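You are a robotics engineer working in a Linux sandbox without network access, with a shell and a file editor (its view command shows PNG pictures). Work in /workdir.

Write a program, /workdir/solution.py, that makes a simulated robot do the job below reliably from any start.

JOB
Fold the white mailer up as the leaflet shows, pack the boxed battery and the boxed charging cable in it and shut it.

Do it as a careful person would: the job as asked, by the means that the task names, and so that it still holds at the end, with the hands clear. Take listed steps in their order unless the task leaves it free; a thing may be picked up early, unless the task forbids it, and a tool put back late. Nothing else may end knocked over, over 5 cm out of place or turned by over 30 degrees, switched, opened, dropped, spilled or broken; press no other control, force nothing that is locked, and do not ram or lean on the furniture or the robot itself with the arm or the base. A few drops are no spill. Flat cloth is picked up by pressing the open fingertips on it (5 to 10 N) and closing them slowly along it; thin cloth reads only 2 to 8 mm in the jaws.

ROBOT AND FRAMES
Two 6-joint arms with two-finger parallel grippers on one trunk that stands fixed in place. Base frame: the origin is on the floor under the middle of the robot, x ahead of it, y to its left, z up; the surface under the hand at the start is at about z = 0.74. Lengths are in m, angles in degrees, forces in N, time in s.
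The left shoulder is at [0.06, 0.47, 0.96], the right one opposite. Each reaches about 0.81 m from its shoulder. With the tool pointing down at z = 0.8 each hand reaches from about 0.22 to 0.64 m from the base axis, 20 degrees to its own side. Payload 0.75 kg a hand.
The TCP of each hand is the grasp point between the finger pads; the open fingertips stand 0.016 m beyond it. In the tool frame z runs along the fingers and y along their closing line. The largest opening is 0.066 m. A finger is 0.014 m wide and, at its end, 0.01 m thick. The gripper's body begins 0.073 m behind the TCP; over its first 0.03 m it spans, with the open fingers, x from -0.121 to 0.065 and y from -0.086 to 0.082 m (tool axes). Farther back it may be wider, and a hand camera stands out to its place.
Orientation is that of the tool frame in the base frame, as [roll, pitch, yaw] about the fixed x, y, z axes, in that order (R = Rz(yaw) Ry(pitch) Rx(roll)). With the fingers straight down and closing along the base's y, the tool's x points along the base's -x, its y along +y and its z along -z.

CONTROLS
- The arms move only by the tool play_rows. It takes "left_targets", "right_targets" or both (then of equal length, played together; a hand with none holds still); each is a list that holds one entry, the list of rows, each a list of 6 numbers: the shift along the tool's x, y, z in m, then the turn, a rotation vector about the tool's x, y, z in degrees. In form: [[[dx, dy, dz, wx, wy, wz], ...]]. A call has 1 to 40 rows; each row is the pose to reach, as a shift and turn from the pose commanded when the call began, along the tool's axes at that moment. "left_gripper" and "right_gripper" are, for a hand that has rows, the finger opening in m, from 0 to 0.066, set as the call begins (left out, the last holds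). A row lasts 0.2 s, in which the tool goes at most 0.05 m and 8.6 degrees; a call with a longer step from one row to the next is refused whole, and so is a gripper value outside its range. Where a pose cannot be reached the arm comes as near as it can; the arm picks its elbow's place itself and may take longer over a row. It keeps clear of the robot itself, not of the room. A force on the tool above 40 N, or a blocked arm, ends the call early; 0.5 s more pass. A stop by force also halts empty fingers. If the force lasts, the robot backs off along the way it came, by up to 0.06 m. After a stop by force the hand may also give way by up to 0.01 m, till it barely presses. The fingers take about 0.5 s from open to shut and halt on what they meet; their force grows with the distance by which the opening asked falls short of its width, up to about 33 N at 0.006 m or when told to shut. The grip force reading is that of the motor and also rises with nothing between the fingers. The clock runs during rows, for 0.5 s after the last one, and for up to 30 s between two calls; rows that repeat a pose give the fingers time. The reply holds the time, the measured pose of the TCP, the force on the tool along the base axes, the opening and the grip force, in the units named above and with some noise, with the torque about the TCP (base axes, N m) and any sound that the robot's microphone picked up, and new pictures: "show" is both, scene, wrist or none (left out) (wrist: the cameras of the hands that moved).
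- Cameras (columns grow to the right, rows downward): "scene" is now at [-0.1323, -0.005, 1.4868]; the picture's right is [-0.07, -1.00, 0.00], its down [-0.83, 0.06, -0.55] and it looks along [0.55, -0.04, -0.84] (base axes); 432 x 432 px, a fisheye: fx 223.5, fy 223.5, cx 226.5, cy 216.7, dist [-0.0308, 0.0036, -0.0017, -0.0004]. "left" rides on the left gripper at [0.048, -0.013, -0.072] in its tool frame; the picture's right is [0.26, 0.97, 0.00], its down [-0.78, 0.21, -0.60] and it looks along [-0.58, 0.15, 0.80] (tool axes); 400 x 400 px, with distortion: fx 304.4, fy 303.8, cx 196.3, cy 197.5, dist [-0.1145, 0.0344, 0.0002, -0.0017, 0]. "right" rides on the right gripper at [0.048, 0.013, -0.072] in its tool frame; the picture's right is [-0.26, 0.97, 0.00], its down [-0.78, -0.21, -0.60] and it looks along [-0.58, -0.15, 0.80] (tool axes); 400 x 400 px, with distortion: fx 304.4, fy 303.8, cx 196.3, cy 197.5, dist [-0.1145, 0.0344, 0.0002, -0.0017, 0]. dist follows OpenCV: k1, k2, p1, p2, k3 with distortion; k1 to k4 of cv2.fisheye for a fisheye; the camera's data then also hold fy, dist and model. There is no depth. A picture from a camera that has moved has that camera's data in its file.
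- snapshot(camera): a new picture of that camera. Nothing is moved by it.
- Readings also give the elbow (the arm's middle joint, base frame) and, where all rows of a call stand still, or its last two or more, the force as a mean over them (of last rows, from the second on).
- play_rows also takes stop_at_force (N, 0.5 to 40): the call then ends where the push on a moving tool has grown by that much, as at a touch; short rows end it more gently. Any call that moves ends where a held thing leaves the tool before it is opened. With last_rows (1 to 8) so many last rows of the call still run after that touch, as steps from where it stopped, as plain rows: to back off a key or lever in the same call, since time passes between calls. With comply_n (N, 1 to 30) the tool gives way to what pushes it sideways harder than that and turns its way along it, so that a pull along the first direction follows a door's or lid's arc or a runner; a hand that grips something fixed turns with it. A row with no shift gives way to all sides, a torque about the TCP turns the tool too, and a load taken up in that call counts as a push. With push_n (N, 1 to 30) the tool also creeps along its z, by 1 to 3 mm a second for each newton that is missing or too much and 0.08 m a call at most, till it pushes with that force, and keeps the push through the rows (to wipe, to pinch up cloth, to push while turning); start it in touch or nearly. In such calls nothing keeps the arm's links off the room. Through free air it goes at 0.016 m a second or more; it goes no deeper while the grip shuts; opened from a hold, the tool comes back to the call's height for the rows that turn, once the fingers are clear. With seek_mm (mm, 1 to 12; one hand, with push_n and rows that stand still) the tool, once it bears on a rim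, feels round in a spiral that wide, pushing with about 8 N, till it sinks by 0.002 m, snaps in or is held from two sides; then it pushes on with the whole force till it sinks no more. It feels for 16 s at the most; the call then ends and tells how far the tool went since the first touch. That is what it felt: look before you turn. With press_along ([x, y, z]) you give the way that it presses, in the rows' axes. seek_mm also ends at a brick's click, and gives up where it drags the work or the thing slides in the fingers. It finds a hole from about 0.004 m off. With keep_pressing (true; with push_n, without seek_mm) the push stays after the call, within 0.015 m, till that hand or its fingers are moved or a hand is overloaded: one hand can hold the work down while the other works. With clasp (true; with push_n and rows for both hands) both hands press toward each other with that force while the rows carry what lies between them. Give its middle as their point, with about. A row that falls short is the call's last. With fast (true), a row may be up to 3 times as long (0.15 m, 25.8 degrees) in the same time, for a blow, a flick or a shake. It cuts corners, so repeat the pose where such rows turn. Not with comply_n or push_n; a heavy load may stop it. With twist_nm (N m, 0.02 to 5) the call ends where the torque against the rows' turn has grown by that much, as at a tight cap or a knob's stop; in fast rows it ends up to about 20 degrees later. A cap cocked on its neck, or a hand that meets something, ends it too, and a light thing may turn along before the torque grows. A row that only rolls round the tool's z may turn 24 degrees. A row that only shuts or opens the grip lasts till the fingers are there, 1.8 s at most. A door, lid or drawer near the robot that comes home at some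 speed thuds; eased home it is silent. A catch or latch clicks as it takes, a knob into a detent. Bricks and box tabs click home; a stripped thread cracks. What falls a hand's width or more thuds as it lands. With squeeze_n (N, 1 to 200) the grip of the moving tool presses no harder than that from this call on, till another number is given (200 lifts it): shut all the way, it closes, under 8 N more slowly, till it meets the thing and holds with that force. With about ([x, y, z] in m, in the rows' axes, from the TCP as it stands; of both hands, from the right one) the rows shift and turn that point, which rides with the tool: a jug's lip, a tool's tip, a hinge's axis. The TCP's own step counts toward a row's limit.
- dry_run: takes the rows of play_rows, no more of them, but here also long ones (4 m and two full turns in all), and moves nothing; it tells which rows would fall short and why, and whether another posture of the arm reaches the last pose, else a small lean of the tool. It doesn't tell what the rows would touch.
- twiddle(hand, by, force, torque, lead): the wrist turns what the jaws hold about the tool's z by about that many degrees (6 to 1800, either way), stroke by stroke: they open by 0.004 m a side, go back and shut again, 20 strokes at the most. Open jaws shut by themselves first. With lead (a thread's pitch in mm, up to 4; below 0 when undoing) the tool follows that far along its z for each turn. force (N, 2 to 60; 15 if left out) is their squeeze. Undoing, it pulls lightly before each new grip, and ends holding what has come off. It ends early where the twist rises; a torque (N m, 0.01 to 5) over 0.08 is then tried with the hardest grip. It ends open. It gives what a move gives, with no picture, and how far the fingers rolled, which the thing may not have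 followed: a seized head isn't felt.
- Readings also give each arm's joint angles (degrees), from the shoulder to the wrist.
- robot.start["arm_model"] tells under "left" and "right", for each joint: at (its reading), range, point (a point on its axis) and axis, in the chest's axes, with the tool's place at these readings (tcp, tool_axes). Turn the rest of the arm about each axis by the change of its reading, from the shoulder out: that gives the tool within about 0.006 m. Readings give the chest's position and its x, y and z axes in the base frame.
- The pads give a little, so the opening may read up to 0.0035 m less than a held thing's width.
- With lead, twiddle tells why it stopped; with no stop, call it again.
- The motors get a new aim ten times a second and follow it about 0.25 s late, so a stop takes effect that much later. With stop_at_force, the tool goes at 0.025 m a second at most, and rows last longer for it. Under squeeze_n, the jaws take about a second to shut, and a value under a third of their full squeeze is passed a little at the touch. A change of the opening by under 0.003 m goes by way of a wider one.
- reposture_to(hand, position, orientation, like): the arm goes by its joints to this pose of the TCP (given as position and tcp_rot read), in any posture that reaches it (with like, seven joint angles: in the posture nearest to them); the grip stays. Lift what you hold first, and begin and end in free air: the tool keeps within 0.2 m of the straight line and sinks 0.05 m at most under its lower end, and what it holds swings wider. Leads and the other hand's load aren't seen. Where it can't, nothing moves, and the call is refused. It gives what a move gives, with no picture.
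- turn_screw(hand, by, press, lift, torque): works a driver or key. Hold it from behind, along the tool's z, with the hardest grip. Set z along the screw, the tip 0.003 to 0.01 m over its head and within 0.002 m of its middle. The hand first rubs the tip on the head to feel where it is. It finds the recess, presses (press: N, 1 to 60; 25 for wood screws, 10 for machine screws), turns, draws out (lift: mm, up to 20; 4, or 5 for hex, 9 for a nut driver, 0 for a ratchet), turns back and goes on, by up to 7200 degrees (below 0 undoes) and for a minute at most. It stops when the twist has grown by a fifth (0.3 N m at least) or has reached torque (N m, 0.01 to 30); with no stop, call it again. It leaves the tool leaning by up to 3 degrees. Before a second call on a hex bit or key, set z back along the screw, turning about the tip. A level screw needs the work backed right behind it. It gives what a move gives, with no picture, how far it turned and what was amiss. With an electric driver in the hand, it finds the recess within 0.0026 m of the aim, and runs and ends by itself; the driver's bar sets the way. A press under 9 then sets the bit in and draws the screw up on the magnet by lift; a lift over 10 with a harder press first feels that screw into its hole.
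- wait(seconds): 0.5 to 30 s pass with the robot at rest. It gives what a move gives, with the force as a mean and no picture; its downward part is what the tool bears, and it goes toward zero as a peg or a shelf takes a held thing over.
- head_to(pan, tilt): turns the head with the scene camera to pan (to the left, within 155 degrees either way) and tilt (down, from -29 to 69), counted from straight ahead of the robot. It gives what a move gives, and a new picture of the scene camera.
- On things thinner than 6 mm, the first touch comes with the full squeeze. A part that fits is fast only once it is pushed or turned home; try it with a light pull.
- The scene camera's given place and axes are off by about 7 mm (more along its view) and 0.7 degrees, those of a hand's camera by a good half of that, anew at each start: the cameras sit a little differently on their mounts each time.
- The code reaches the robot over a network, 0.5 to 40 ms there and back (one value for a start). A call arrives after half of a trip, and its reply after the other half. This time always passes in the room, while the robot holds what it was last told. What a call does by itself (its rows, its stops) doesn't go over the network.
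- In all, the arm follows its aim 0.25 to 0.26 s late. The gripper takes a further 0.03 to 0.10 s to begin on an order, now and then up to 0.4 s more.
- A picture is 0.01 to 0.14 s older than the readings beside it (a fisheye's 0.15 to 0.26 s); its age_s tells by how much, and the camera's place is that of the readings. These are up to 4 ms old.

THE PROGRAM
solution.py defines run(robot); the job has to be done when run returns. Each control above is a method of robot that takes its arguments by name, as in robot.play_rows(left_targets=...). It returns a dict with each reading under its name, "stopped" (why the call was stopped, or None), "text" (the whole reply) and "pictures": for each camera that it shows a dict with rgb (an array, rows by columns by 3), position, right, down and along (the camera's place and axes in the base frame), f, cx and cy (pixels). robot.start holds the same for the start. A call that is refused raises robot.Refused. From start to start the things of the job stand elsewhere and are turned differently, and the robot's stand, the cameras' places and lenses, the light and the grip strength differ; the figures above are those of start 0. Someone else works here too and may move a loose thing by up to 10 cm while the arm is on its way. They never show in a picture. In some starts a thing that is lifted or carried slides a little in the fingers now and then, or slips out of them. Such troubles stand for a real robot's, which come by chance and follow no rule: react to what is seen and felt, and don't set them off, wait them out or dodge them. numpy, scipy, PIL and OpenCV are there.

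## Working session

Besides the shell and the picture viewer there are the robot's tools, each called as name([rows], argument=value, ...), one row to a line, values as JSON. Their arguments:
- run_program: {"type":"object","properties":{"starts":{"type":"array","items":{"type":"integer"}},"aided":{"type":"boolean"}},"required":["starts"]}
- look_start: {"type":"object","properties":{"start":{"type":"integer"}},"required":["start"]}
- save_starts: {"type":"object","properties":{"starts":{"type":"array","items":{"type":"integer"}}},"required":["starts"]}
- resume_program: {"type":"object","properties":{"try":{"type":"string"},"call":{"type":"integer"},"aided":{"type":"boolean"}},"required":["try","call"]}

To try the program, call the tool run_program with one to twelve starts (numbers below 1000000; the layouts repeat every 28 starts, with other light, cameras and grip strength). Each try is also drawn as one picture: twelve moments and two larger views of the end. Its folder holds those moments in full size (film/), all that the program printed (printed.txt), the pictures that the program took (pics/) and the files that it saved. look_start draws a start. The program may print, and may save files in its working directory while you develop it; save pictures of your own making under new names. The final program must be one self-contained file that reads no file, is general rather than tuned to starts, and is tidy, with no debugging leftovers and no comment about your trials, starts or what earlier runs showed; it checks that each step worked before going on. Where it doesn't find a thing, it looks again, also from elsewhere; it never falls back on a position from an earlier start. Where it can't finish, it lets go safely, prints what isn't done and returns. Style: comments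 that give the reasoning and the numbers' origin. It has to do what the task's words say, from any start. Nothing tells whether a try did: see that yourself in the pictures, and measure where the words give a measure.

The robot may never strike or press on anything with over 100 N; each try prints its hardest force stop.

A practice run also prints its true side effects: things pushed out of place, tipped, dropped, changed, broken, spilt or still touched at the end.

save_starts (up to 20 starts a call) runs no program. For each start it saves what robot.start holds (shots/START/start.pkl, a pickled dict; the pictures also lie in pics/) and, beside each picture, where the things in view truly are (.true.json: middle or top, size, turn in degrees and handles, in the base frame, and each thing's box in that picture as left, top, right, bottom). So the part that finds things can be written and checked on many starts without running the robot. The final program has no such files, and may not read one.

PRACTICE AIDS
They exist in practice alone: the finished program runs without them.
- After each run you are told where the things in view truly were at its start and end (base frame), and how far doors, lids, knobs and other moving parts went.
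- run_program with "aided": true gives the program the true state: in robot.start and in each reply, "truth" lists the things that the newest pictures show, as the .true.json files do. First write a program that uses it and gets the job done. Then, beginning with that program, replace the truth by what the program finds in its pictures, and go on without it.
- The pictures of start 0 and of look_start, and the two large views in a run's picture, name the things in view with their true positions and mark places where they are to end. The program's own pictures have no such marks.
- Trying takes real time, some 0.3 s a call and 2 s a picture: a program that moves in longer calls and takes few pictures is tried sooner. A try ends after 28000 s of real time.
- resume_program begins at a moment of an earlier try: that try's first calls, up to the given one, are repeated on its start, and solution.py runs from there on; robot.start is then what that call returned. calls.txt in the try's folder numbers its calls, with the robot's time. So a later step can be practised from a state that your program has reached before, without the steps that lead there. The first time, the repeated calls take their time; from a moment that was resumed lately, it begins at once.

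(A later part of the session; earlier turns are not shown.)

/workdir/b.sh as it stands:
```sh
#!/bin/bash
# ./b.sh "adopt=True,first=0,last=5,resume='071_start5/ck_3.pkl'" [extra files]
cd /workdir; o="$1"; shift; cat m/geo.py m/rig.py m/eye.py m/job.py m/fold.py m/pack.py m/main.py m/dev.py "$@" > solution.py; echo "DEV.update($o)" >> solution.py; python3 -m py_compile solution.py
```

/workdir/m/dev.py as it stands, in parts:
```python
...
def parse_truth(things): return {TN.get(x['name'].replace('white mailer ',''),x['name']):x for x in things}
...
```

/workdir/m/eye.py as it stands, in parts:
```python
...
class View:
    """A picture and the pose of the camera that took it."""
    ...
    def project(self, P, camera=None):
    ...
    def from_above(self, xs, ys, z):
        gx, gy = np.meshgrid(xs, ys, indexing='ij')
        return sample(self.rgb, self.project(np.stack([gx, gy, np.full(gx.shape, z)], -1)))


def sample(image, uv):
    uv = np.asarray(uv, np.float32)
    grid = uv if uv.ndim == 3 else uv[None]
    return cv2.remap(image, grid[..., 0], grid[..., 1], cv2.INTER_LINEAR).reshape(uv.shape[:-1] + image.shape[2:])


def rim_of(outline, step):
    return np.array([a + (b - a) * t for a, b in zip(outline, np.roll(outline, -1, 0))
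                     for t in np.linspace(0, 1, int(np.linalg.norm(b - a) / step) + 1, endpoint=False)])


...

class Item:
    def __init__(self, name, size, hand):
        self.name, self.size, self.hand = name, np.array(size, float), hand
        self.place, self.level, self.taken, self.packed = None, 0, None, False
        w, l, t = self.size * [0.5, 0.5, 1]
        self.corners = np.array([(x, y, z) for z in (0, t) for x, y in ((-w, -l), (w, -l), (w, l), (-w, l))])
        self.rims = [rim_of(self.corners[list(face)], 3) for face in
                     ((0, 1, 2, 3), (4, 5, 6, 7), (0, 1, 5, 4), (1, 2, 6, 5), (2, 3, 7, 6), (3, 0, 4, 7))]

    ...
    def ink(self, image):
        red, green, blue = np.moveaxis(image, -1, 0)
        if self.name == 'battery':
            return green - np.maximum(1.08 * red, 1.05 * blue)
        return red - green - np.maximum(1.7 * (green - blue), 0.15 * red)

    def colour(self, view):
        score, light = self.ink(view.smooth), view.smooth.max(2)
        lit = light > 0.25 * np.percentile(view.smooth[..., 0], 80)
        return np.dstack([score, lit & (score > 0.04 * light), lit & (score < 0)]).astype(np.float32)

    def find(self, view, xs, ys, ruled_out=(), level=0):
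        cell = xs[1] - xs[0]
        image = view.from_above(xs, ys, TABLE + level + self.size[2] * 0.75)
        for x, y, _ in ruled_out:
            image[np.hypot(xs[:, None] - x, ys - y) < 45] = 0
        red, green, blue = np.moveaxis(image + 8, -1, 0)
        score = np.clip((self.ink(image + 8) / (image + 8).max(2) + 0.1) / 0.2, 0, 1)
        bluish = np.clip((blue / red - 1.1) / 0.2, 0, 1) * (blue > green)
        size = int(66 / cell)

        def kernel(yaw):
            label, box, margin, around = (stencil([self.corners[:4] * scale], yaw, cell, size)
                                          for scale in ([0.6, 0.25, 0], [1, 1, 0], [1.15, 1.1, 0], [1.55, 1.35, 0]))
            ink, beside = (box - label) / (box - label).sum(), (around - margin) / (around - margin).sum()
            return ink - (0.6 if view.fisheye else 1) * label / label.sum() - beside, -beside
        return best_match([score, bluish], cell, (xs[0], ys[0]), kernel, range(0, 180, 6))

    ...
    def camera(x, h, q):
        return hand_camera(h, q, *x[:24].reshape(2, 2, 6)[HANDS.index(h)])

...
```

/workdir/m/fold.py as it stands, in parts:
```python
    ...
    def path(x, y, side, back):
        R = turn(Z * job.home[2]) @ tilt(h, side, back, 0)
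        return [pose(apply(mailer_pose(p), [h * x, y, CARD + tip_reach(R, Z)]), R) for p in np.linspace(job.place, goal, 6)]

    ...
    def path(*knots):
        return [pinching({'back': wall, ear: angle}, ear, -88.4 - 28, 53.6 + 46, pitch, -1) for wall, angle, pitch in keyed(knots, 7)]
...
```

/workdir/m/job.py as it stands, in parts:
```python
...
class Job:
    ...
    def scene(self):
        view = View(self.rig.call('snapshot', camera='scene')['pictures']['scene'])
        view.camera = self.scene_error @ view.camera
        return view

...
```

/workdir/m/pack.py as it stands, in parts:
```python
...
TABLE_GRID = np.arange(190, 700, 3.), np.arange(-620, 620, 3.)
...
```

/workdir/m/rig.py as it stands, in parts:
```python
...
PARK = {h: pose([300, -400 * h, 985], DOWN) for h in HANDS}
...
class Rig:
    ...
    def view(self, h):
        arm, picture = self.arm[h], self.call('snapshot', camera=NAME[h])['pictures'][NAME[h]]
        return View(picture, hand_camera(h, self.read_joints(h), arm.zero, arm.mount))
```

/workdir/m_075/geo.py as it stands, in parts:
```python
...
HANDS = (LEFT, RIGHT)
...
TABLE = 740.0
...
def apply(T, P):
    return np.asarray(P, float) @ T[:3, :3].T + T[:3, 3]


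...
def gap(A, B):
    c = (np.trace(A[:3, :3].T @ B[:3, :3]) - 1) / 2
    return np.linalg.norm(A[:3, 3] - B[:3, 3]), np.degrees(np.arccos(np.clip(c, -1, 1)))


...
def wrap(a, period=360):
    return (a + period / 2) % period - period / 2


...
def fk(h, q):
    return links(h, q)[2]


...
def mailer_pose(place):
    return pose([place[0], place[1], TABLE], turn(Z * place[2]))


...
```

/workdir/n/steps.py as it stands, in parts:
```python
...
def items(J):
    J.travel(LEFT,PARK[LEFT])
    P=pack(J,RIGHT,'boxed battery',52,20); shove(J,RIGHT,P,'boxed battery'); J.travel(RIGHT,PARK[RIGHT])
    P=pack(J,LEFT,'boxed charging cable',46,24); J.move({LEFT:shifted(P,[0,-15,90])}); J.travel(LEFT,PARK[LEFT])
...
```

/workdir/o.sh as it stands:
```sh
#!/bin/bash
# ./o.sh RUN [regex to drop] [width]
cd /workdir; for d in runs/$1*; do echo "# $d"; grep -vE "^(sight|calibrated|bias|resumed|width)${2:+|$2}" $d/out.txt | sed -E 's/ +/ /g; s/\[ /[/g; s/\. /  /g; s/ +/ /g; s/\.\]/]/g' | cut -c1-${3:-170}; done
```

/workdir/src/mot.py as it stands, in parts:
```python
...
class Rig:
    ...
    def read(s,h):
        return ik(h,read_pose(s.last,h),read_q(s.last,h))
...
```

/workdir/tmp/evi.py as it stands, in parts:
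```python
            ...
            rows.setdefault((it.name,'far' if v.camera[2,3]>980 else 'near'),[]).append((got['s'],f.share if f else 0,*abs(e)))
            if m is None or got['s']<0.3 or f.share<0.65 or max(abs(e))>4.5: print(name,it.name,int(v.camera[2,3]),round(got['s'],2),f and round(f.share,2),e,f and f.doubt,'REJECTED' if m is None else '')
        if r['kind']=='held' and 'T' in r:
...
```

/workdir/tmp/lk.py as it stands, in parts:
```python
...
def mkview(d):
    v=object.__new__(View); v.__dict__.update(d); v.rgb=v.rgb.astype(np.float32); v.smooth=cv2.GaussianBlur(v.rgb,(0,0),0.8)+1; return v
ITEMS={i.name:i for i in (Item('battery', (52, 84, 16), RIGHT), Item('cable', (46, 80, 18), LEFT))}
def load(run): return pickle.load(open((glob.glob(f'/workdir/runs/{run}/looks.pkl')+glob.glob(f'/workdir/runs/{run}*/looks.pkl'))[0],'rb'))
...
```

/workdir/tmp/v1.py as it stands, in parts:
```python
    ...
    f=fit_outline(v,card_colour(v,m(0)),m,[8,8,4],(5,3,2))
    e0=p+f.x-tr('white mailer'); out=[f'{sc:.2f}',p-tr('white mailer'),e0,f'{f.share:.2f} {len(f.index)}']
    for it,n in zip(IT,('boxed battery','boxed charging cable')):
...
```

```bash
cd /workdir; ./o.sh 076_start35 "" 170 | sed -n '/== 10/,$p' | head -20; ./o.sh 076_start15 "" 170 | sed -n '/== 10/,$p' | head -22; grep -h -A3 "== 11" runs/07[56]*/out.txt | grep -E "^T.*(lid 66|pressed)" | cut -c1-120; tail -4 runs/076_start41/out.txt
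```

```text
== 10 bend the tuck flap call 463 t 950.9 real 1671
L 466 share 0.84 n 102 doubt 0.9 moved [-0.5 -0.2 -0.7] err [0.4 0.4 0.7] 
T 472 pinch w0.9 off [-0.5 -0.4 -0.7] [-2 -2 0] lid=2 tuck=-0 Lw=94
T 478 tuck peak w1.0 off [37.2 -4.4 -4.8] [4 -2 -19] tilt 44 lid=62 tuck=72
== 11 shut the lid call 482 t 980.5 real 1722
L 486 share 0.74 n 133 doubt 0.5 moved [39.7 -1.9 -0.5] err [-0.5 0.4 0.8] back=86/106 lid=28/0 tuck=33/55
T 492 lid 66 off [11.1 -1.5 0.4] [0 -0 1] lid=85 tuck=38
T 497 pressed off [10.9 -5.5 0.1] [-1 -1 1] lid=92 tuck=13
L 503 share 0.48 n 56 doubt 2.3 moved [12 -4.9 0.6] err [6.8 0.7 -0.3] back=87/97 lid=58/90 tuck=28/81
L 506 share 0.49 n 72 doubt 1.1 moved [12 -4.9 0.6] err [-2.5 0.3 1 ] back=87/105 lid=58/31 tuck=28/70
TROUBLE 507 Failed('the mailer has been moved') ['shut_lid:1330', 'look:924']
T 508 trouble off [-22 0.8 0.2] lid=58 tuck=28
L 516 share 0.54 n 65 doubt 2.2 moved [-22 0.8 0.2] err [20.4 0.9 0.8] back=87/108 lid=58/92 tuck=28/56
L 519 share 0.32 n 40 doubt 1.8 moved [-22 0.8 0.2] err [3.9 -0.5 -3.1] back=87/105 lid=58/37 tuck=28/55
L 523 share 0.52 n 64 doubt 1.9 moved [-22 -0.8 -1.5] err [21.2 0.8 0.8] back=87/108 lid=58/92 tuck=28/56
L 526 share 0.52 n 70 doubt 1.7 moved [-22 -0.8 -1.5] err [18.1 0.4 1 ] back=87/107 lid=58/38 tuck=28/85
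TROUBLE 526 Failed('the mailer does not look as it should') ['shut_lid:1330', 'look:932']
T 527 trouble off [-22 -0.8 -1.5] 
L 535 share 0.51 n 63 doubt 1.9 moved [-22 -0.8 -1.5] err [20.8 1 0.8] back=87/108 lid=58/92 tuck=28/56
L 538 share 0.49 n 67 doubt 1.8 moved [-22 -0.8 -1.5] err [18.3 0.3 1 ] back=87/107 lid=58/37 tuck=28/85
== 10 bend the tuck flap call 441 t 904.9 real 1675
L 444 share 0.88 n 123 doubt 0.7 moved [1.7 0.2 -0.9] err [-1.5 -0.2 1 ] front=89/84
T 450 pinch w1.1 off [1.1 0.2 -0.9] [-0 -3 0] Lw=93
T 456 tuck peak w1.3 off [5.5 0.1 -0.9] [-1 -1 -1] tilt 6 lid=1 tuck=97
== 11 shut the lid call 460 t 934.3 real 1724
L 464 share 0.96 n 170 doubt 0.5 moved [11 -2.2 -0.7] err [-1.6 -0.1 1 ] front=89/83 lid=1/0 tuck=55/54
T 470 lid 66 off [10.1 -0.7 -3 ] [-1 -1 3] lid=70 tuck=91
T 475 pressed off [10.4 -3.6 -2.9] [-0 -0 -1] lid=92 tuck=15
L 481 share 0.92 n 104 doubt 1.0 moved [10.6 -3.8 -2.9] err [-0.4 0.2 1 ] front=89/83 lid=58/57 tuck=36/55
T 486 lid 66 off [16.3 -2.2 -4.2] [-1 -0 2] lid=82 tuck=46
T 491 pressed off [15.3 -4.1 -4.1] [-0 0 -1] lid=92 tuck=10
L 497 share 0.91 n 103 doubt 1.0 moved [15.7 -4.9 -3.4] err [-0.1 0.7 0.8] front=89/82 lid=59/57 tuck=31/55
T 502 lid 66 off [9.7 -1.3 -1.5] [-0 -1 2] lid=84 tuck=40
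T 507 pressed off [8.5 -3.5 -1.8] [-0 -0 -0] lid=92 tuck=16
L 513 share 0.92 n 102 doubt 1.0 moved [9.3 -3.8 -1.5] err [0.1 0.9 1.1] front=89/82 lid=59/57 tuck=31/55
T 518 lid 66 off [8.4 -1.1 -2.2] [-1 -0 3] lid=84 tuck=39
T 523 pressed off [7.7 -4 -2.6] [2 1 0] lid=91 tuck=21
TROUBLE 525 Failed('the lid did not stay shut') ['shut_lid:1344']
T 526 trouble off [8.3 -3.8 -2.3] lid=59 tuck=31
L 535 share 0.95 n 104 doubt 1.0 moved [8.3 -3.9 -2.1] err [-0.1 1.1 0.9] front=89/83 lid=59/57 tuck=31/55
T 540 lid 66 off [8.7 -2.2 -2 ] [-1 0 1] lid=85 tuck=39
T 545 pressed off [8.7 -4 -2.1] [1 1 -0] lid=91 tuck=21
T 484 lid 66 off [ 1.7 -1.4 -1.2] [ 0. -0.  2.] lid=68 tuck=104
T 489 pressed off [ 0.8 -4.  -1.4] [ 3. -1. -2.] lid=94 tuck=85
T 509 lid 66 off [ 6.6 -1.6 -2.2] [-0. -0.  2.] lid=71 tuck=99
T 514 pressed off [ 3.2 -7.9 -0.5] [-0. -1. -1.] lid=95 tuck=85
T 462 lid 66 off [ 2.   2.3 -1. ] [-2. -1.  3.] lid=68 tuck=107
T 467 pressed off [-0.3 -4.3 -0.4] [ 0.  0. -0.] lid=93 tuck=86
T 467 lid 66 off [ 0.6  0.  -0.8] [-1. -0.  3.] lid=68 tuck=107
T 472 pressed off [-0.1 -2.2 -0.5] [ 0. -1. -1.] lid=94 tuck=85
T 454 lid 66 off [1.4 1.  0.1] [-1. -1.  4.] lid=68 tuck=105
T 459 pressed off [ 0.6 -2.7  0.2] [ 1. -0.  0.] lid=94 tuck=85
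T 470 lid 66 off [10.1 -0.7 -3. ] [-1. -1.  3.] lid=70 tuck=91
T 475 pressed off [10.4 -3.6 -2.9] [-0. -0. -1.] lid=92 tuck=15
T 473 lid 66 off [ 4.6 -1.4 -0.5] [-1. -1.  2.] lid=70
T 478 pressed off [ 2.  -8.  -0.3] [ 0. -0. -2.] lid=94 tuck=85
T 565 lid 66 off [-0.6 -0.3 -0.5] [-2. -1.  3.] lid=68 tuck=109
T 570 pressed off [-1.3 -7.5 -0.3] [ 1. -1. -1.] lid=95 tuck=84
T 487 lid 66 off [ 1.  -0.3 -0.5] [-1. -0.  4.] lid=68 tuck=109
T 492 pressed off [-0.  -4.2 -0.6] [ 1. -1.  1.] lid=94 tuck=85
T 474 lid 66 off [ 3.  -0.9 -0.8] [-1.  0.  1.] lid=71 tuck=105
T 479 pressed off [ 1.2 -6.3 -0.6] [-1. -0.  1.] lid=94 tuck=85
T 492 lid 66 off [11.1 -1.5  0.4] [ 0. -0.  1.] lid=85 tuck=38
T 497 pressed off [10.9 -5.5  0.1] [-1. -1.  1.] lid=92 tuck=13
T 473 lid 66 off [ 2.8  0.2 -0.4] [-1. -0.  3.] lid=67 tuck=109
T 478 pressed off [ 2.9 -2.6 -0. ] [ 1.  0. -0.] lid=93 tuck=86
T 469 lid 66 off [ 2.3 -1.1  0.3] [-2. -0.  5.] back=91 lid=57 tuck=115
T 474 pressed off [  2.4 -20.8   1.5] [ 2. -2. -6.] lid=91 tuck=89
T 507 lid 66 off [ 2.3 -0.8 -0.3] [-1. -1.  2.] lid=69 tuck=105
T 512 pressed off [ 1.6 -3.8 -0.5] [ 0. -1. -0.] lid=94 tuck=85
T 524 lid 66 off [ 3.5 -0.6 -1.6] [-2. -1.  4.] lid=70
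T 529 pressed off [ 1.  -4.4 -1.8] [ 1. -2. -1.] lid=96 tuck=83
L 535 share 0.97 n 102 doubt 0.6 moved [ 1.2 -4.9 -1. ] err [0.6 0.3 0.1] lid=96/94 tuck=83/86
== 12 take the hands away call 535 t 1082.4 real 1932
T 537 packed off None 
== END call 537 t 1086.1 real 1936
```

```bash
cd /workdir; ./o.sh 076_start39 "" 170 | sed -n '/== 4/,/== 5/p'; grep -E "shut w|heard" runs/076*/out.txt | sed -E 's/runs.076_start//; s/.out.txt//; s/ +/ /g; s/off \[[^]]*\]//' | cut -c1-90
```

```text
== 4 lock the left side call 156 t 344.9 real 575
T 162 pinch w1.5 off [-2.6 0.1 1 ] [2 0 0] front=89 back=85 Rbe=-8 Ro=0 Ri=0
L 168 share 0.81 n 129 doubt 0.5 moved [-0.5 0.3 0.9] err [-1.4 0.8 -0.9] Lo=nan/0 Lt=nan/0 Li=nan/0
T 175 peak ('back ear', -1) off [0.6 -1.6 0.8] [-2 1 -1] back=82 Lbe=148
T 183 peak ('front ear', -1) off [0.4 -1.9 0.9] [-3 -1 -3] back=81 Lfe=148 Lbe=86
T 191 pass1 ('inner', -1) sink 0.9 off [0.2 -1.7 0.7] [1 0 -0] 
T 197 side peak off [1.3 -2.9 0.1] [-3 2 -2] Lfe=90 Lo=90 Lt=21 Li=28
L 202 share 0.92 n 148 doubt 0.7 moved [0.7 -2.4 0.7] err [-0.7 0.7 -1 ] Lo=nan/49 Lt=nan/7 Li=13/15
T 214 stroke off [-0.4 0.4 1.4] [6 -4 -4] back=87 lid=1 Lw=1 Lt=102 Li=16
T 221 astride off [2.4 -2.2 0.3] [1 -0 2] Lt=44 Li=94
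T 225 shut w5.5 off [-0.3 0.8 1.2] [-1 -0 0] Lt=65 Li=115
L 233 share 0.81 n 110 doubt 0.5 moved [-0.6 0.7 1.3] err [-1.1 -0.7 -0.6] Lo=nan/90 Lt=76/90 Li=103/90
L 240 share 0.85 n 116 doubt 0.5 moved [1.1 0.8 0.5] err [-0.5 -1 -0.6] Lt=76/90 Li=103/90
== 5 lock the right side call 240 t 519.6 real 935
14:T 214 shut w5.8  [-2. 1. 3.] Lt=71 Li=109
14:call 216 ['heard: click, click']
14:T 301 shut w5.4  [2. 0. 2.] Rt=75 Ri=106
14:call 303 ['heard: click, click']
15:T 223 shut w5.9  [-1. -1. 2.] Lt=71 Li=109
15:call 225 ['heard: click, click']
15:T 308 shut w5.5  [1. 1. 3.] Rt=76 Ri=104
15:call 310 ['heard: click, click']
17:T 226 shut w5.9  [-2. 1. 2.] Lt=72 Li=108
17:call 228 ['heard: click, click']
17:T 311 shut w5.8  [1. 1. 3.] Rt=75 Ri=105
17:call 313 ['heard: click, click']
18:T 196 shut w5.6  [-1. -1. 1.] Li=109
18:call 198 ['heard: click, click']
18:T 278 shut w5.2  [ 1. -1. 2.] Rt=72 Ri=108
18:call 280 ['heard: click, click']
19:T 301 shut w5.7  [-2. -1. 2.] tilt 1 Lt=74 Li=107
19:call 303 ['heard: click, click']
19:T 389 shut w6.0  [1. 0. 2.] Rt=74 Ri=106
19:call 391 ['heard: click, click']
29:T 227 shut w5.6  [-0. -1. 3.] Lt=71 Li=109
29:call 229 ['heard: click, click']
29:T 312 shut w5.6  [1. 1. 3.] Rt=71 Ri=109
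29:call 314 ['heard: click, click']
34:T 227 shut w5.8  [-1. 1. 4.] Lt=76 Li=104
34:call 229 ['heard: click, click']
34:T 312 shut w5.7  [2. 1. 2.] Rt=74 Ri=106
34:call 314 ['heard: click, click']
35:T 243 shut w5.6  [-0. 1. 2.] Lt=78 Li=102
35:call 245 ['heard: click, click']
35:T 328 shut w5.6  [1. 0. 3.] Rt=72 Ri=108
35:call 330 ['heard: click, click']
36:T 226 shut w5.9  [-2. 1. 3.] Lt=71 Li=109
36:call 228 ['heard: click, click']
36:T 311 shut w5.9  [1. 1. 2.] Rbe=90 Rt=72 Ri=109
36:call 313 ['heard: click, click']
39:T 225 shut w5.5  [-1. -0. 0.] Lt=65 Li=115
39:T 307 shut w5.7  [1. 1. 3.] Rt=77 Ri=104
39:call 309 ['heard: click, click']
40:T 213 shut w5.7  [-1. 1. 5.] Lt=76 Li=104
40:call 215 ['heard: click, click']
40:T 298 shut w5.9  [1. 2. 4.] Rt=76 Ri=105
40:call 300 ['heard: click, click']
41:T 264 shut w5.6  [-0. 1. 2.] Lt=71 Li=109
41:call 266 ['heard: click, click']
41:T 349 shut w5.6  [1. 1. 3.] Rt=72 Ri=108
41:call 351 ['heard: click, click']
```

```bash
cd /workdir; sed -n '/== 7/,/TROUBLE/p' runs/076_start14/out.txt | cut -c1-150 | head -24; echo; sed -n '/== 1/,/== 2/p' runs/076_start19/out.txt | grep -v "^sight 0" | cut -c1-150 | head -40; echo; sed -n '/== 6/,/TROUBLE/p' runs/076_start18/out.txt | cut -c1-150 | head -30
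```

```text
== 7 pack the cable call 345 t 727.2 real 1345
L 350 share 0.87 n 110 doubt 0.5 moved [-0.6 -1.6 -0. ] err [ 0.7 -1.  -0.2] 
I 350 cable score 0.00 None err [  50.5 -157.9  -78. ]
L 354 share 0.89 n 102 doubt 0.6 moved [-0.8  0.9  0.3] err [ 1.4  1.6 -0.2] 
I 354 cable score 0.01 None err [  43.  -409.5  -12. ]
sight cable 0.18 [415. 298.  96.]
I 358 cable score 0.28 share 0.37 n 49 z 0.0 err [ 0.8 -0.5 -0.3]
I 360 cable score 0.27 share 0.32 n 34 z 0.0 err [ 0.9 -0.3 -0.3]
I 362 cable score 0.21 share 0.49 n 64 z -1.1 err [ 1.1 -0.8 -0.6]
I 364 cable score 0.27 share 0.38 n 47 z -0.5 err [ 0.7 -0.3 -0.3]
I 366 cable score 0.27 share 0.34 n 40 z 0.0 err [ 0.9 -0.2 -0.3]
sight cable 0.05 [ 562. -581.  150.]
sight cable 0.05 [391. 310. 120.]
sight cable 0.02 [ 589. -533.  174.]
TROUBLE 374 Failed('the cable is not to be seen') ['<lambda>:1595', 'pack:1557', 'pick:1450', 'sight_item:1374']

== 1 lay it straight call 21 t 69.7 real 108
sight battery 0.53 [ 376. -461.  126.]
sight cable 0.14 [283. 205.  72.]
spot cable 444 282 75.1504
sight cable 0.14 [283. 205.  72.]
I 29 cable score 0.45 share 0.99 n 145 z -0.8 err [ 0.7 -0.2  0.1]
I 31 cable score 0.44 share 1.00 n 129 z -0.9 err [ 0.8 -0.1  0.1]
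width cable 44.6
RESYNC -1 4.410188088711957 0.1812792919061762
sight cable 0.11 [400. 253. 144.]
sight cable 0.12 [379. 280.  96.]
sight cable 0.15 [448. 280.  96.]
T 63 dragged off [-0.3 -0.9  0. ] 
sight battery 0.54 [ 376. -461.  126.]
sight cable 0.11 [385. 277.  96.]
sight cable 0.13 [436. 283.  84.]
T 79 dragged off [-0.2 -0.6 -0.1] 
sight battery 0.53 [ 376. -461.  126.]
sight cable 0.13 [385. 280.  96.]
spot cable 512 214 71.93799
sight cable 0.13 [388. 280.  96.]
I 86 cable score 0.34 share 0.97 n 150 z -1.2 err [ 1.3 -0.4  0.1]
I 88 cable score 0.21 share 0.77 n 60 z -0.4 err [ 1.7 -0.8  0.2]
I 90 cable score 0.10 share 0.36 n 42 z -0.1 err [ 1.  -0.3 -0.5]
I 92 cable score 0.36 share 0.81 n 86 z -0.7 err [ 1.  -0.1 -0.1]
I 94 cable score 0.36 share 0.83 n 111 z -0.2 err [ 1.1 -0.2  0. ]
width cable 44.3
sight cable 0.1 [502. 217.  96.]
sight cable 0.13 [496. 217.  96.]
sight battery 0.54 [ 376. -461.  126.]
sight cable 0.1 [502. 217.  96.]
sight cable 0.11 [496. 217.  96.]
sight cable 0.12 [508. 214.  96.]
TROUBLE 116 Failed('the cable is not to be seen') ['square_up:967', 'clear_way:1498', 'sight_item:1374']
T 117 trouble off [-0.2 -0.6 -0.1] 
sight battery 0.55 [ 376. -461.  126.]
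sight cable 0.08 [502. 217.  96.]
sight cable 0.14 [496. 217.  96.]
sight battery 0.54 [ 376. -461.  126.]
sight cable 0.1 [502. 217.  96.]

== 6 pack the battery call 293 t 642.6 real 1234
L 296 share 0.86 n 116 doubt 0.5 moved [-0.7  0.2  0.2] err [ 0.6 -0.3 -0.2] 
I 296 battery score 0.02 None err [-286.   337.4  -38. ]
sight battery 0.45 [ 529. -251.  114.]
I 300 battery score 0.46 share 0.93 n 166 z -1.3 err [ 0.5 -0.5 -0.8]
I 302 battery score 0.43 share 0.94 n 166 z -1.1 err [ 0.7 -0.5 -0.7]
width battery 54.300000000000004
sight battery 0.45 [ 529. -251.  120.]
I 312 battery score 0.46 share 0.94 n 168 z -1.2 err [ 1.2 -0.7 -0.6]
I 314 battery score 0.44 share 0.93 n 165 z -2.0 err [ 1.  -1.1 -0.7]
width battery 54.4
sight battery 0.46 [ 529. -251.  114.]
I 324 battery score 0.46 share 0.93 n 165 z -1.2 err [ 1.  -0.8 -0.6]
I 326 battery score 0.44 share 0.93 n 164 z -1.0 err [ 1.2 -0.7 -0.5]
width battery 54.0
sight battery 0.44 [ 529. -251.  120.]
I 336 battery score 0.47 share 0.94 n 166 z -1.2 err [ 1.4 -0.7 -0. ]
I 338 battery score 0.45 share 0.93 n 167 z -1.2 err [ 1.  -1.1 -0.1]
width battery 54.1
sight battery 0.47 [ 529. -251.  120.]
I 348 battery score 0.46 share 0.94 n 166 z -1.2 err [ 0.7 -0.2 -0.7]
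I 350 battery score 0.43 share 0.94 n 167 z -1.4 err [ 0.7 -0.5 -0.8]
width battery 54.199999999999996
sight battery 0.45 [ 529. -251.  120.]
I 360 battery score 0.46 share 0.94 n 168 z -1.8 err [ 0.5 -0.6 -0.3]
I 362 battery score 0.43 share 0.93 n 166 z -1.4 err [ 0.4 -0.8 -0.2]
width battery 54.4
sight battery 0.46 [ 529. -248.  120.]
I 372 battery score 0.46 share 0.93 n 168 z -1.3 err [ 1.3 -0.9 -0.8]
I 374 battery score 0.44 share 0.94 n 167 z -1.2 err [ 0.8 -1.  -0.7]
```

```bash
cd /workdir; export OMP_NUM_THREADS=1; python3 tmp/lk.py 076_start14:358,360,362 076_start19:90 >/dev/null; ls runs/076_start19/pics | head -20 | tr '\n' ' '; ls runs/076_start19/pics | wc -l; python3 - <<'E'
import cv2,glob,numpy as np
a=cv2.imread('/workdir/tmp/a.png')
fs=sorted(glob.glob('/workdir/runs/076_start19/pics/*scene.png'))
for k,f in enumerate([fs[7],fs[12]]):
    im=cv2.imread(f); print(f); a[400:800,400*(k+1):400*(k+2)]=cv2.resize(im[165:265,140:240],(400,400),interpolation=cv2.INTER_CUBIC)
cv2.imwrite('/workdir/tmp/a.png',a)
E
```

```text
000_left.json 000_left.png 000_right.json 000_right.png 000_scene.json 000_scene.png 003_scene.json 003_scene.png 004_scene.json 004_scene.png 005_left.json 005_left.png 007_left.json 007_left.png 008_left.json 008_left.png 010_left.json 010_left.png 012_left.json 012_left.png 448
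/workdir/runs/076_start19/pics/033_scene.png
/workdir/runs/076_start19/pics/058_scene.png
```

View /workdir/tmp/a.png

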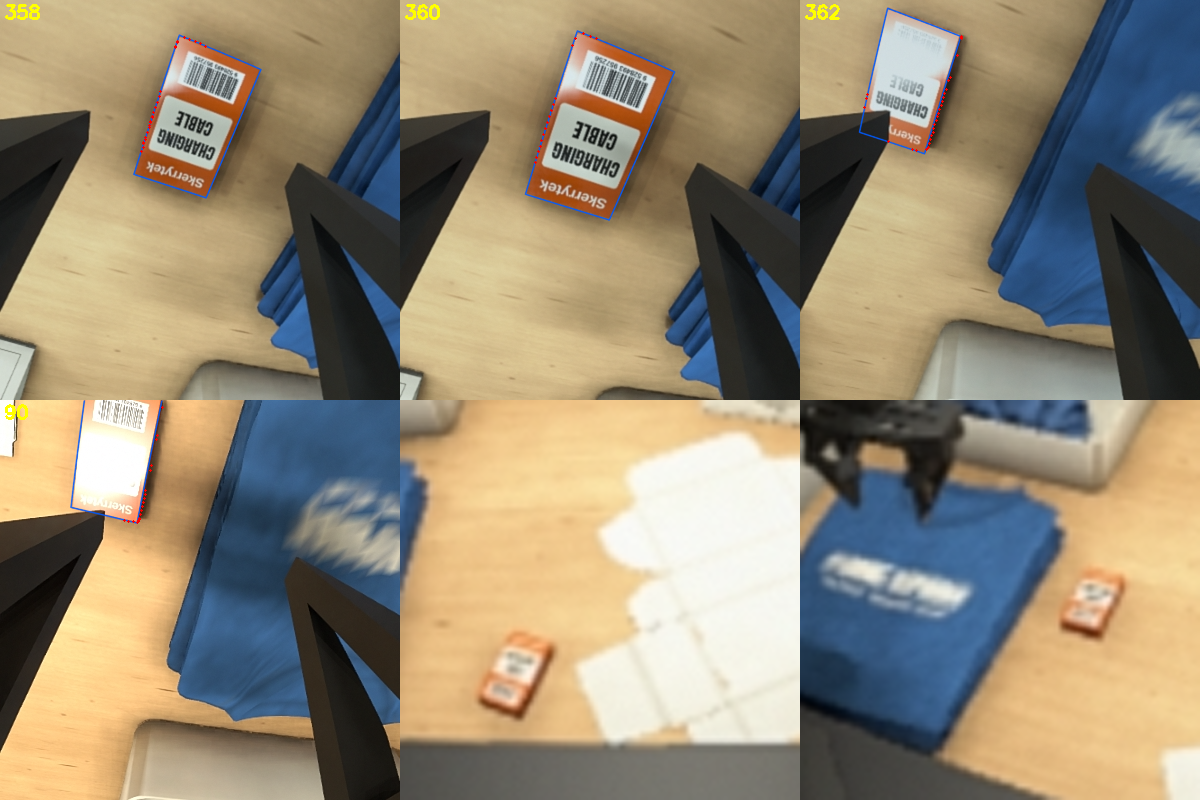

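```bash
cd /workdir; export OMP_NUM_THREADS=1; cat > tmp/col.py <<'E'
exec(open('/workdir/tmp/lk.py').read().split("if __name__")[0])
np.set_printoptions(precision=2,suppress=True,linewidth=200)
import json
def wood(v):
    r,g,b=np.moveaxis(v.smooth,-1,0); m=(r>1.05*g)&(r<1.5*g)&(b<0.92*g)&(b>0.45*g)&(r>90)
    return np.array([np.median((r/g)[m]),np.median((b/g)[m])]),m.mean(),np.median(r[m]),np.percentile((r/g)[m],[2,98])
for d in sorted(glob.glob('/workdir/runs/07[56]*/looks.pkl')):
    done=set()
    for r in pickle.load(open(d,'rb')):
        if r['kind']=='item' and r.get('tplace') is not None and r['name']=='cable' and r['name'] not in done:
            v=mkview(r['view'])
            if v.camera[2,3]>980 or np.hypot(*(r['tplace']-r['place'])[:2])>30: continue
            it=ITEMS[r['name']]; done.add(r['name'])
            P=apply(mailer_pose(r['place']),rim_of(it.corners[4:]*[0.88,0.92,1],3)); c=sample(v.smooth,v.project(P)); w,share,br,sp=wood(v)
            rg=c[:,0]/c[:,1]; k=np.argsort(rg); bg=c[:,2]/c[:,1]
            o=sample(v.smooth,v.project(apply(mailer_pose(r['place']),rim_of(it.corners[:4]*[1.5,1.3,1],3))))
            print(d.split('/')[3][-8:],'wood',w,round(float(share),2),int(br),'around rg',np.percentile(o[:,0]/o[:,1],[50,90])/w[0],'ink rg,bg /wood at 20,50,80%',*[np.array([rg[k[int(len(k)*f)]],bg[k[int(len(k)*f)]]])/w for f in (.2,.5,.8)])
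E
python3 tmp/col.py
```

```text
5_start0 wood [1.25 0.71] 0.61 156 around rg [1.03 1.13] ink rg,bg /wood at 20,50,80% [1.24 1.14] [1.52 0.73] [1.73 0.62]
5_start1 wood [1.22 0.71] 0.7 196 around rg [1.04 1.11] ink rg,bg /wood at 20,50,80% [1.37 0.84] [1.69 0.63] [1.84 0.58]
_start10 wood [1.15 0.73] 0.69 189 around rg [nan nan] ink rg,bg /wood at 20,50,80% [0.94 1.23] [1.05 1.25] [1.82 0.55]
_start11 wood [1.29 0.69] 0.76 203 around rg [nan nan] ink rg,bg /wood at 20,50,80% [1.1  1.18] [1.19 1.17] [1.32 1.08]
_start13 wood [1.27 0.69] 0.56 191 around rg [1.03 1.12] ink rg,bg /wood at 20,50,80% [1.27 1.12] [1.67 0.65] [1.85 0.45]
5_start2 wood [1.35 0.69] 0.69 210 around rg [1.04 1.13] ink rg,bg /wood at 20,50,80% [1.26 1.13] [1.62 0.74] [1.69 0.72]
5_start3 wood [1.23 0.72] 0.56 165 around rg [1.05 1.11] ink rg,bg /wood at 20,50,80% [1.22 1.18] [1.55 0.91] [1.73 0.62]
5_start4 wood [1.25 0.7 ] 0.76 223 around rg [1.03 1.07] ink rg,bg /wood at 20,50,80% [1.08 1.25] [1.35 1.06] [1.63 0.83]
5_start7 wood [1.21 0.7 ] 0.75 203 around rg [1.02 1.06] ink rg,bg /wood at 20,50,80% [0.93 1.31] [1.09 1.25] [1.81 0.59]
5_start8 wood [1.25 0.71] 0.62 183 around rg [1.04 1.07] ink rg,bg /wood at 20,50,80% [1.06 1.29] [1.34 0.88] [1.62 0.79]
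_start14 wood [1.14 0.74] 0.67 180 around rg [nan nan] ink rg,bg /wood at 20,50,80% [1.19 1.19] [1.61 0.72] [1.84 0.46]
_start15 wood [1.23 0.7 ] 0.66 196 around rg [nan nan] ink rg,bg /wood at 20,50,80% [1.28 1.04] [1.74 0.64] [1.79 0.49]
_start17 wood [1.2  0.73] 0.58 189 around rg [1.02 1.07] ink rg,bg /wood at 20,50,80% [0.88 1.26] [1.63 0.7 ] [1.8  0.48]
_start19 wood [1.28 0.66] 0.62 207 around rg [1.05 1.15] ink rg,bg /wood at 20,50,80% [0.95 1.24] [1.34 0.88] [1.7 0.7]
_start29 wood [1.22 0.69] 0.71 174 around rg [1.03 1.08] ink rg,bg /wood at 20,50,80% [1.14 0.96] [1.53 0.99] [1.79 0.6 ]
_start34 wood [1.25 0.67] 0.7 202 around rg [1.04 1.12] ink rg,bg /wood at 20,50,80% [1.14 1.08] [1.62 0.76] [1.85 0.5 ]
_start35 wood [1.21 0.72] 0.75 205 around rg [1.02 1.08] ink rg,bg /wood at 20,50,80% [0.87 1.34] [1.05 1.25] [1.67 0.74]
_start36 wood [1.21 0.69] 0.62 201 around rg [1.03 1.06] ink rg,bg /wood at 20,50,80% [1.02 1.28] [1.28 1.1 ] [1.47 0.86]
_start39 wood [1.27 0.71] 0.76 226 around rg [1.04 1.05] ink rg,bg /wood at 20,50,80% [0.94 1.3 ] [1.13 1.09] [1.43 1.02]
_start40 wood [1.28 0.71] 0.71 155 around rg [1.04 1.07] ink rg,bg /wood at 20,50,80% [1.06 1.22] [1.33 1.08] [1.57 0.85]
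_start41 wood [1.32 0.68] 0.59 198 around rg [1.03 1.13] ink rg,bg /wood at 20,50,80% [1.23 0.97] [1.48 0.95] [1.89 0.47]/workdir/tmp/col.py:17: RuntimeWarning: invalid value encountered in divide
  print(d.split('/')[3][-8:],'wood',w,round(float(share),2),int(br),'around rg',np.percentile(o[:,0]/o[:,1],[50,90])/w[0],'ink rg,bg /wood at 20,50,80%',*[np.array([rg[k[int(len(k)*f)]],bg[k[int(len(k)*f)]]])/w for f in (.2,.5,.8)])
```

```bash
cd /workdir; export OMP_NUM_THREADS=1; ls runs/076_start19/pics | grep -c true; python3 - <<'E'
p='m/eye.py'; s=open(p).read()
s=s.replace("        return red - green - np.maximum(1.7 * (green - blue), 0.15 * red)\n","        return np.minimum(red - 1.95 * green + 0.8 * blue, red - 1.15 * np.maximum(green, blue))\n")
s=s.replace("class Item:",'''def balanced(image):
    red, green, blue = np.moveaxis(image, -1, 0)
    wood = (blue < 0.68 * red) & (red > green) & (red < 1.55 * green) & (red > 0.4 * np.percentile(red, 90))
    if wood.mean() < 0.02:
        return image
    return image * np.float32([1.24, 1, 0.7]) / np.median(image[wood] / green[wood, None], 0)


class Item:''')
s=s.replace("score, light = self.ink(view.smooth), view.smooth.max(2)","score, light = self.ink(balanced(view.smooth)), view.smooth.max(2)")
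s=s.replace("image = view.from_above(xs, ys, TABLE + level + self.size[2] * 0.75)","image = balanced(view.from_above(xs, ys, TABLE + level + self.size[2] * 0.75))")
open(p,'w').write(s)
E
./b.sh ""; sed -i 's/or max(abs(e))>4.5/or max(abs(e))>7/' tmp/evi.py; python3 tmp/evi.py | grep -v start12:; cat runs/076_start19/pics/058_scene.json | head -c 600; python3 -c "
import pickle
L=pickle.load(open('/workdir/runs/076_start19/log.pkl','rb')); print([k for k in L[1]['r']], [k for k in L[2]['r']])"
```

```text
0
072_start5:242 battery 939 0.25 0.86 [ 0.4  1.  -0.7] [0.3 0.2 0.4 0.8] 
075_start0:354 battery 1017 0.49 0.61 [2.7 2.  0. ] [0.6 1.1 0.8 1.7] 
075_start1:332 battery 1013 0.55 0.6 [0.1 0.8 0.8] [0.5 1.  0.8 1.6] 
075_start11:358 battery 1014 0.45 0.58 [ 0.9  1.9 -0.1] [0.7 1.  0.8 1.7] 
075_start2:343 battery 1017 0.5 0.62 [ 1.4 -2.2  0.1] [0.6 1.  0.8 1.6] 
075_start3:348 battery 1008 0.51 0.62 [ 2.  -0.7  0.3] [0.5 1.  0.8 1.6] 
076_start14:343 battery 1010 0.57 0.59 [ 1.   2.  -0.3] [0.6 1.1 0.9 1.6] 
076_start14:362 cable 963 0.28 0.68 [ 0.6 -1.  -0.8] [0.4 0.2 0.5 1.2] 
076_start14:396 cable 962 0.3 0.76 [ 0.7 -1.1 -0.5] [0.2 0.3 0.5 1.1] 
076_start14:428 cable 964 0.3 0.64 [ 1.  -0.9 -0.6] [0.4 0.3 0.6 1.3] 
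076_start15:349 battery 1011 0.51 0.64 [0.2 1.4 1.4] [0.5 1.  0.8 1.6] 
076_start19:90 cable 971 0.14 0.49 [ 1.4 -0.6 -0.3] [0.8 0.4 0.6 3. ] REJECTED
076_start19:430 battery 1009 0.49 0.64 [1.6 1.3 0.2] [0.5 1.  0.8 1.6] 
076_start19:448 cable 937 0.27 0.35 [-10.   -0.4  -0.2] [6.  0.3 0.9 1.4] REJECTED
076_start29:398 cable 1008 0.29 0.12 [ 13.2 -10.5 -59.3] [1.5 2.6 1.6 2.6] REJECTED
076_start35:374 battery 1015 0.51 0.65 [0.2 1.6 0.8] [0.6 1.  0.8 1.6] 
076_start39:353 battery 1017 0.44 0.63 [-0.6  3.  -0.5] [0.5 1.1 0.8 1.7] 
076_start40:391 battery 1006 0.47 0.6 [0.6 0.8 0.2] [0.6 1.  0.8 1.6] 
('cable', 'near') 106 min score, share [0.14, 0.35] median [0.48, 0.96, 1.83, 0.64, 0.25]
('battery', 'near') 120 min score, share [0.25, 0.83] median [0.49, 0.94, 1.16, 0.83, 0.43]
('battery', 'held') 22 min score, share [1.0, 0.81] median [1.0, 0.98, 0.32, 0.44, 0.26]
('cable', 'held') 19 min score, share [1.0, 0.7] median [1.0, 0.93, 0.29, 0.76, 0.6]
('battery', 'far') 20 min score, share [0.43, 0.58] median [0.51, 0.64, 1.0, 1.7, 0.33]
('cable', 'far') 16 min score, share [0.29, 0.12] median [0.58, 0.92, 0.95, 2.19, 0.49]
battery best [0.45, 0.46, 0.46, 0.54] second [0.29, 0.29, 0.31]
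cable best [0.26, 0.27, 0.31, 0.44] second [0.17, 0.18, 0.2]
{"position": [-0.1297, 0.028, 1.496], "right": [0.3409, -0.9401, 0.0], "down": [-0.7196, -0.261, -0.6435], "along": [0.605, 0.2194, -0.7654], "f": 223.5, "cx": 226.5, "cy": 216.7, "fy": 223.5, "dist": [-0.0308, 0.0036, -0.0017, -0.0004], "model": "fisheye", "age_s": 0.222}['stopped', 'text', 'time_s', 'left_position', 'left_tcp_rot', 'left_wrist_force', 'left_torque', 'left_gripper_width', 'left_grasp_force', 'left_joint angles', 'left_elbow', 'right_position', 'right_tcp_rot', 'right_wrist_force', 'right_torque', 'right_gripper_width', 'right_grasp_force', 'right_joint angles', 'right_elbow', 'chest position', 'chest axes', 'head pan, tilt', 'truth'] ['stopped', 'text', 'time_s', 'left_position', 'left_tcp_rot', 'left_wrist_force', 'left_torque', 'left_gripper_width', 'left_grasp_force', 'left_joint angles', 'left_elbow', 'right_position', 'right_tcp_rot', 'right_wrist_force', 'right_torque', 'right_gripper_width', 'right_grasp_force', 'right_joint angles', 'right_elbow', 'chest position', 'chest axes', 'head pan, tilt', 'truth']
```

```bash
cd /workdir; export OMP_NUM_THREADS=1; python3 tmp/lk.py 076_start19:448 076_start29:398 072_start5:242; grep -E "^I (398|448)" runs/076_start29/out.txt runs/076_start19/out.txt; grep packed runs/076_start29/out.txt | cut -c1-200;  cat > tmp/evsc.py <<'E'
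# item finder on the scene pictures of aided runs (hands parked)
exec(open('/workdir/tmp/lk.py').read().split("if __name__")[0])
import json,os
for a in sys.argv[2:]: exec(open(a).read())
for d in sorted(glob.glob(f'/workdir/runs/{sys.argv[1]}*')):
    L=pickle.load(open(d+'/log.pkl','rb')); out={n:[] for n in ITEMS}; seen=set()
    for l in L:
        f=d+f"/pics/{l['n']:03d}_scene.json"
        if not os.path.exists(f) or 'truth' not in l['r'] or any(gap(fk(h,l['arm'][h].get('q',np.zeros(6))+l['arm'][h]['zero']),PARK[h])[0]>5 for h in HANDS): continue
        T=parse_truth(l['r']['truth']); c=json.load(open(f)); key=(round(c['along'][1],1),*[tuple(np.round(T[n]['centre'],2)) for n in ITEMS if n in T])
        if key in seen: continue
        seen.add(key); c['rgb']=cv2.imread(f[:-4]+'png')[...,::-1]; v=View(c)
        for n,it in ITEMS.items():
            if n not in T or abs(T[n]['centre'][1])<0.12: continue
            sc,p=it.find(v,*TABLE_GRID); e=np.hypot(*(p[:2]-np.array(T[n]['centre'][:2])*1000)); out[n].append(f'{sc:.2f}'+(f'!{e:.0f}@{p[:2]}' if e>32 else '')+('y' if abs(wrap(p[2]-T[n]['yaw'],180))>20 else ''))
    print(d[-8:],*[n[0]+': '+' '.join(o) for n,o in out.items()])
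E
python3 tmp/evsc.py 076
```

```text
448 [ 0.9  0.5  0.1 -0.6] 0.53
398 [-2.5 -3.7  1.3 11.2] 0.88
242 [-0.9 -0.1 -0.7 -1.3] 0.84
runs/076_start29/out.txt:I 398 cable score 0.40 share 0.88 n 163 z 2.1 err [-1.3  1.1  0.5]
runs/076_start19/out.txt:I 448 cable score 0.24 share 0.50 n 98 z -0.7 err [ 1.5 -0.4 -0. ]
T 368 packed off [-0.5 -0.3 -0.2] [-0. -0.  1.] Rt=88 Ri=92 ('battery', ([34.3,  4.1, 10. ]), 0) ('cable', ([-220.9,  147.2,    9. ]), -1)
T 400 packed off [ 1.8  0.8 -0.2] [-0. -0.  2.]  ('battery', ([33.4,  6.3, 10. ]), 0) ('cable', ([22.4,  6.5, 27. ]), 0)
T 500 packed off [-1.2 -0.9 -0.1] 
_start14 b: 0.51 0.51 c: 0.36 0.30 0.32 0.29
_start15 b: 0.64 c: 0.52 0.50
_start17 b: 0.53 0.53 c: 0.31 0.43
_start18 b: 0.06!38@[ 565. -248.]y c: 0.43
_start19 b: 0.54 0.51 0.54 0.55 0.53 0.54 c: 0.35 0.27 0.23 0.26 0.38 0.42
_start29 b: 0.46 0.47 c: 0.49 0.50
_start34 b: 0.46 0.46 c: 0.46 0.48
_start35 b: 0.63 c: 0.43 0.29
_start36 b: 0.53 0.53 c: 0.38 0.36
_start39 b: 0.45 c: 0.53 0.52
_start40 b: 0.40 c: 0.20!937@[ 298. -581.]y 0.40
_start41 b: 0.58 c: 0.53
```

View /workdir/tmp/a.png

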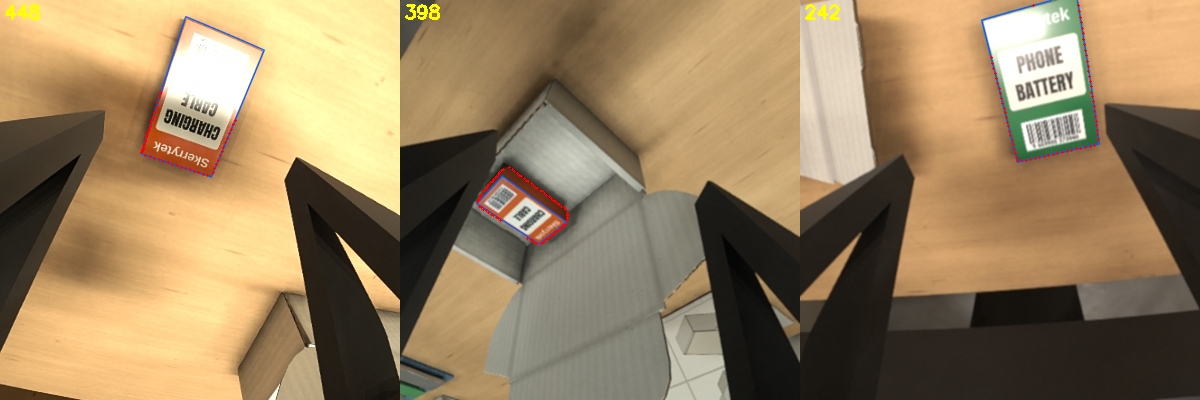

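```bash
cd /workdir; export OMP_NUM_THREADS=1; sed -i "s/out\[n\].append(f'{sc:.2f}'+(f'!{e:.0f}@{p\[:2\]}'/out[n].append(f'{sc:.2f}'+(f'!{e:.0f}@{p[:2]}#{l[\"n\"]}'/" tmp/evsc.py; python3 tmp/evsc.py 076_start18; python3 tmp/evsc.py 076_start40; grep -m3 "sight battery" runs/076_start18/out.txt;  grep -m3 "sight cable" runs/076_start40/out.txt
```

```text
_start18 b: 0.06!38@[ 565. -248.]#40y c: 0.43
_start40 b: 0.40 c: 0.20!937@[ 298. -581.]#41y 0.40
sight battery 0.45 [ 529. -251.  114.]
sight battery 0.44 [ 529. -251.  114.]
sight battery 0.46 [ 529. -251.  114.]
sight cable 0.28 [514. 328.  24.]
sight cable 0.28 [514. 328.  24.]
sight cable 0.28 [514. 331.  24.]
```

```bash
cd /workdir; python3 - <<'E'
import cv2,numpy as np
ims=[cv2.imread(f) for f in ('/workdir/runs/076_start18/pics/040_scene.png','/workdir/runs/076_start40/pics/041_scene.png')]
cv2.imwrite('/workdir/tmp/a.png',np.vstack([cv2.resize(i[130:300,60:400],None,fx=2.2,fy=2.2) for i in ims]))
E
sed -n '39,42p' runs/076_start18/calls.txt | cut -c1-100
```

```text
39 109.8 s snapshot
40 110.8 s snapshot
41 111.8 s snapshot
42 112.7 s snapshot
```

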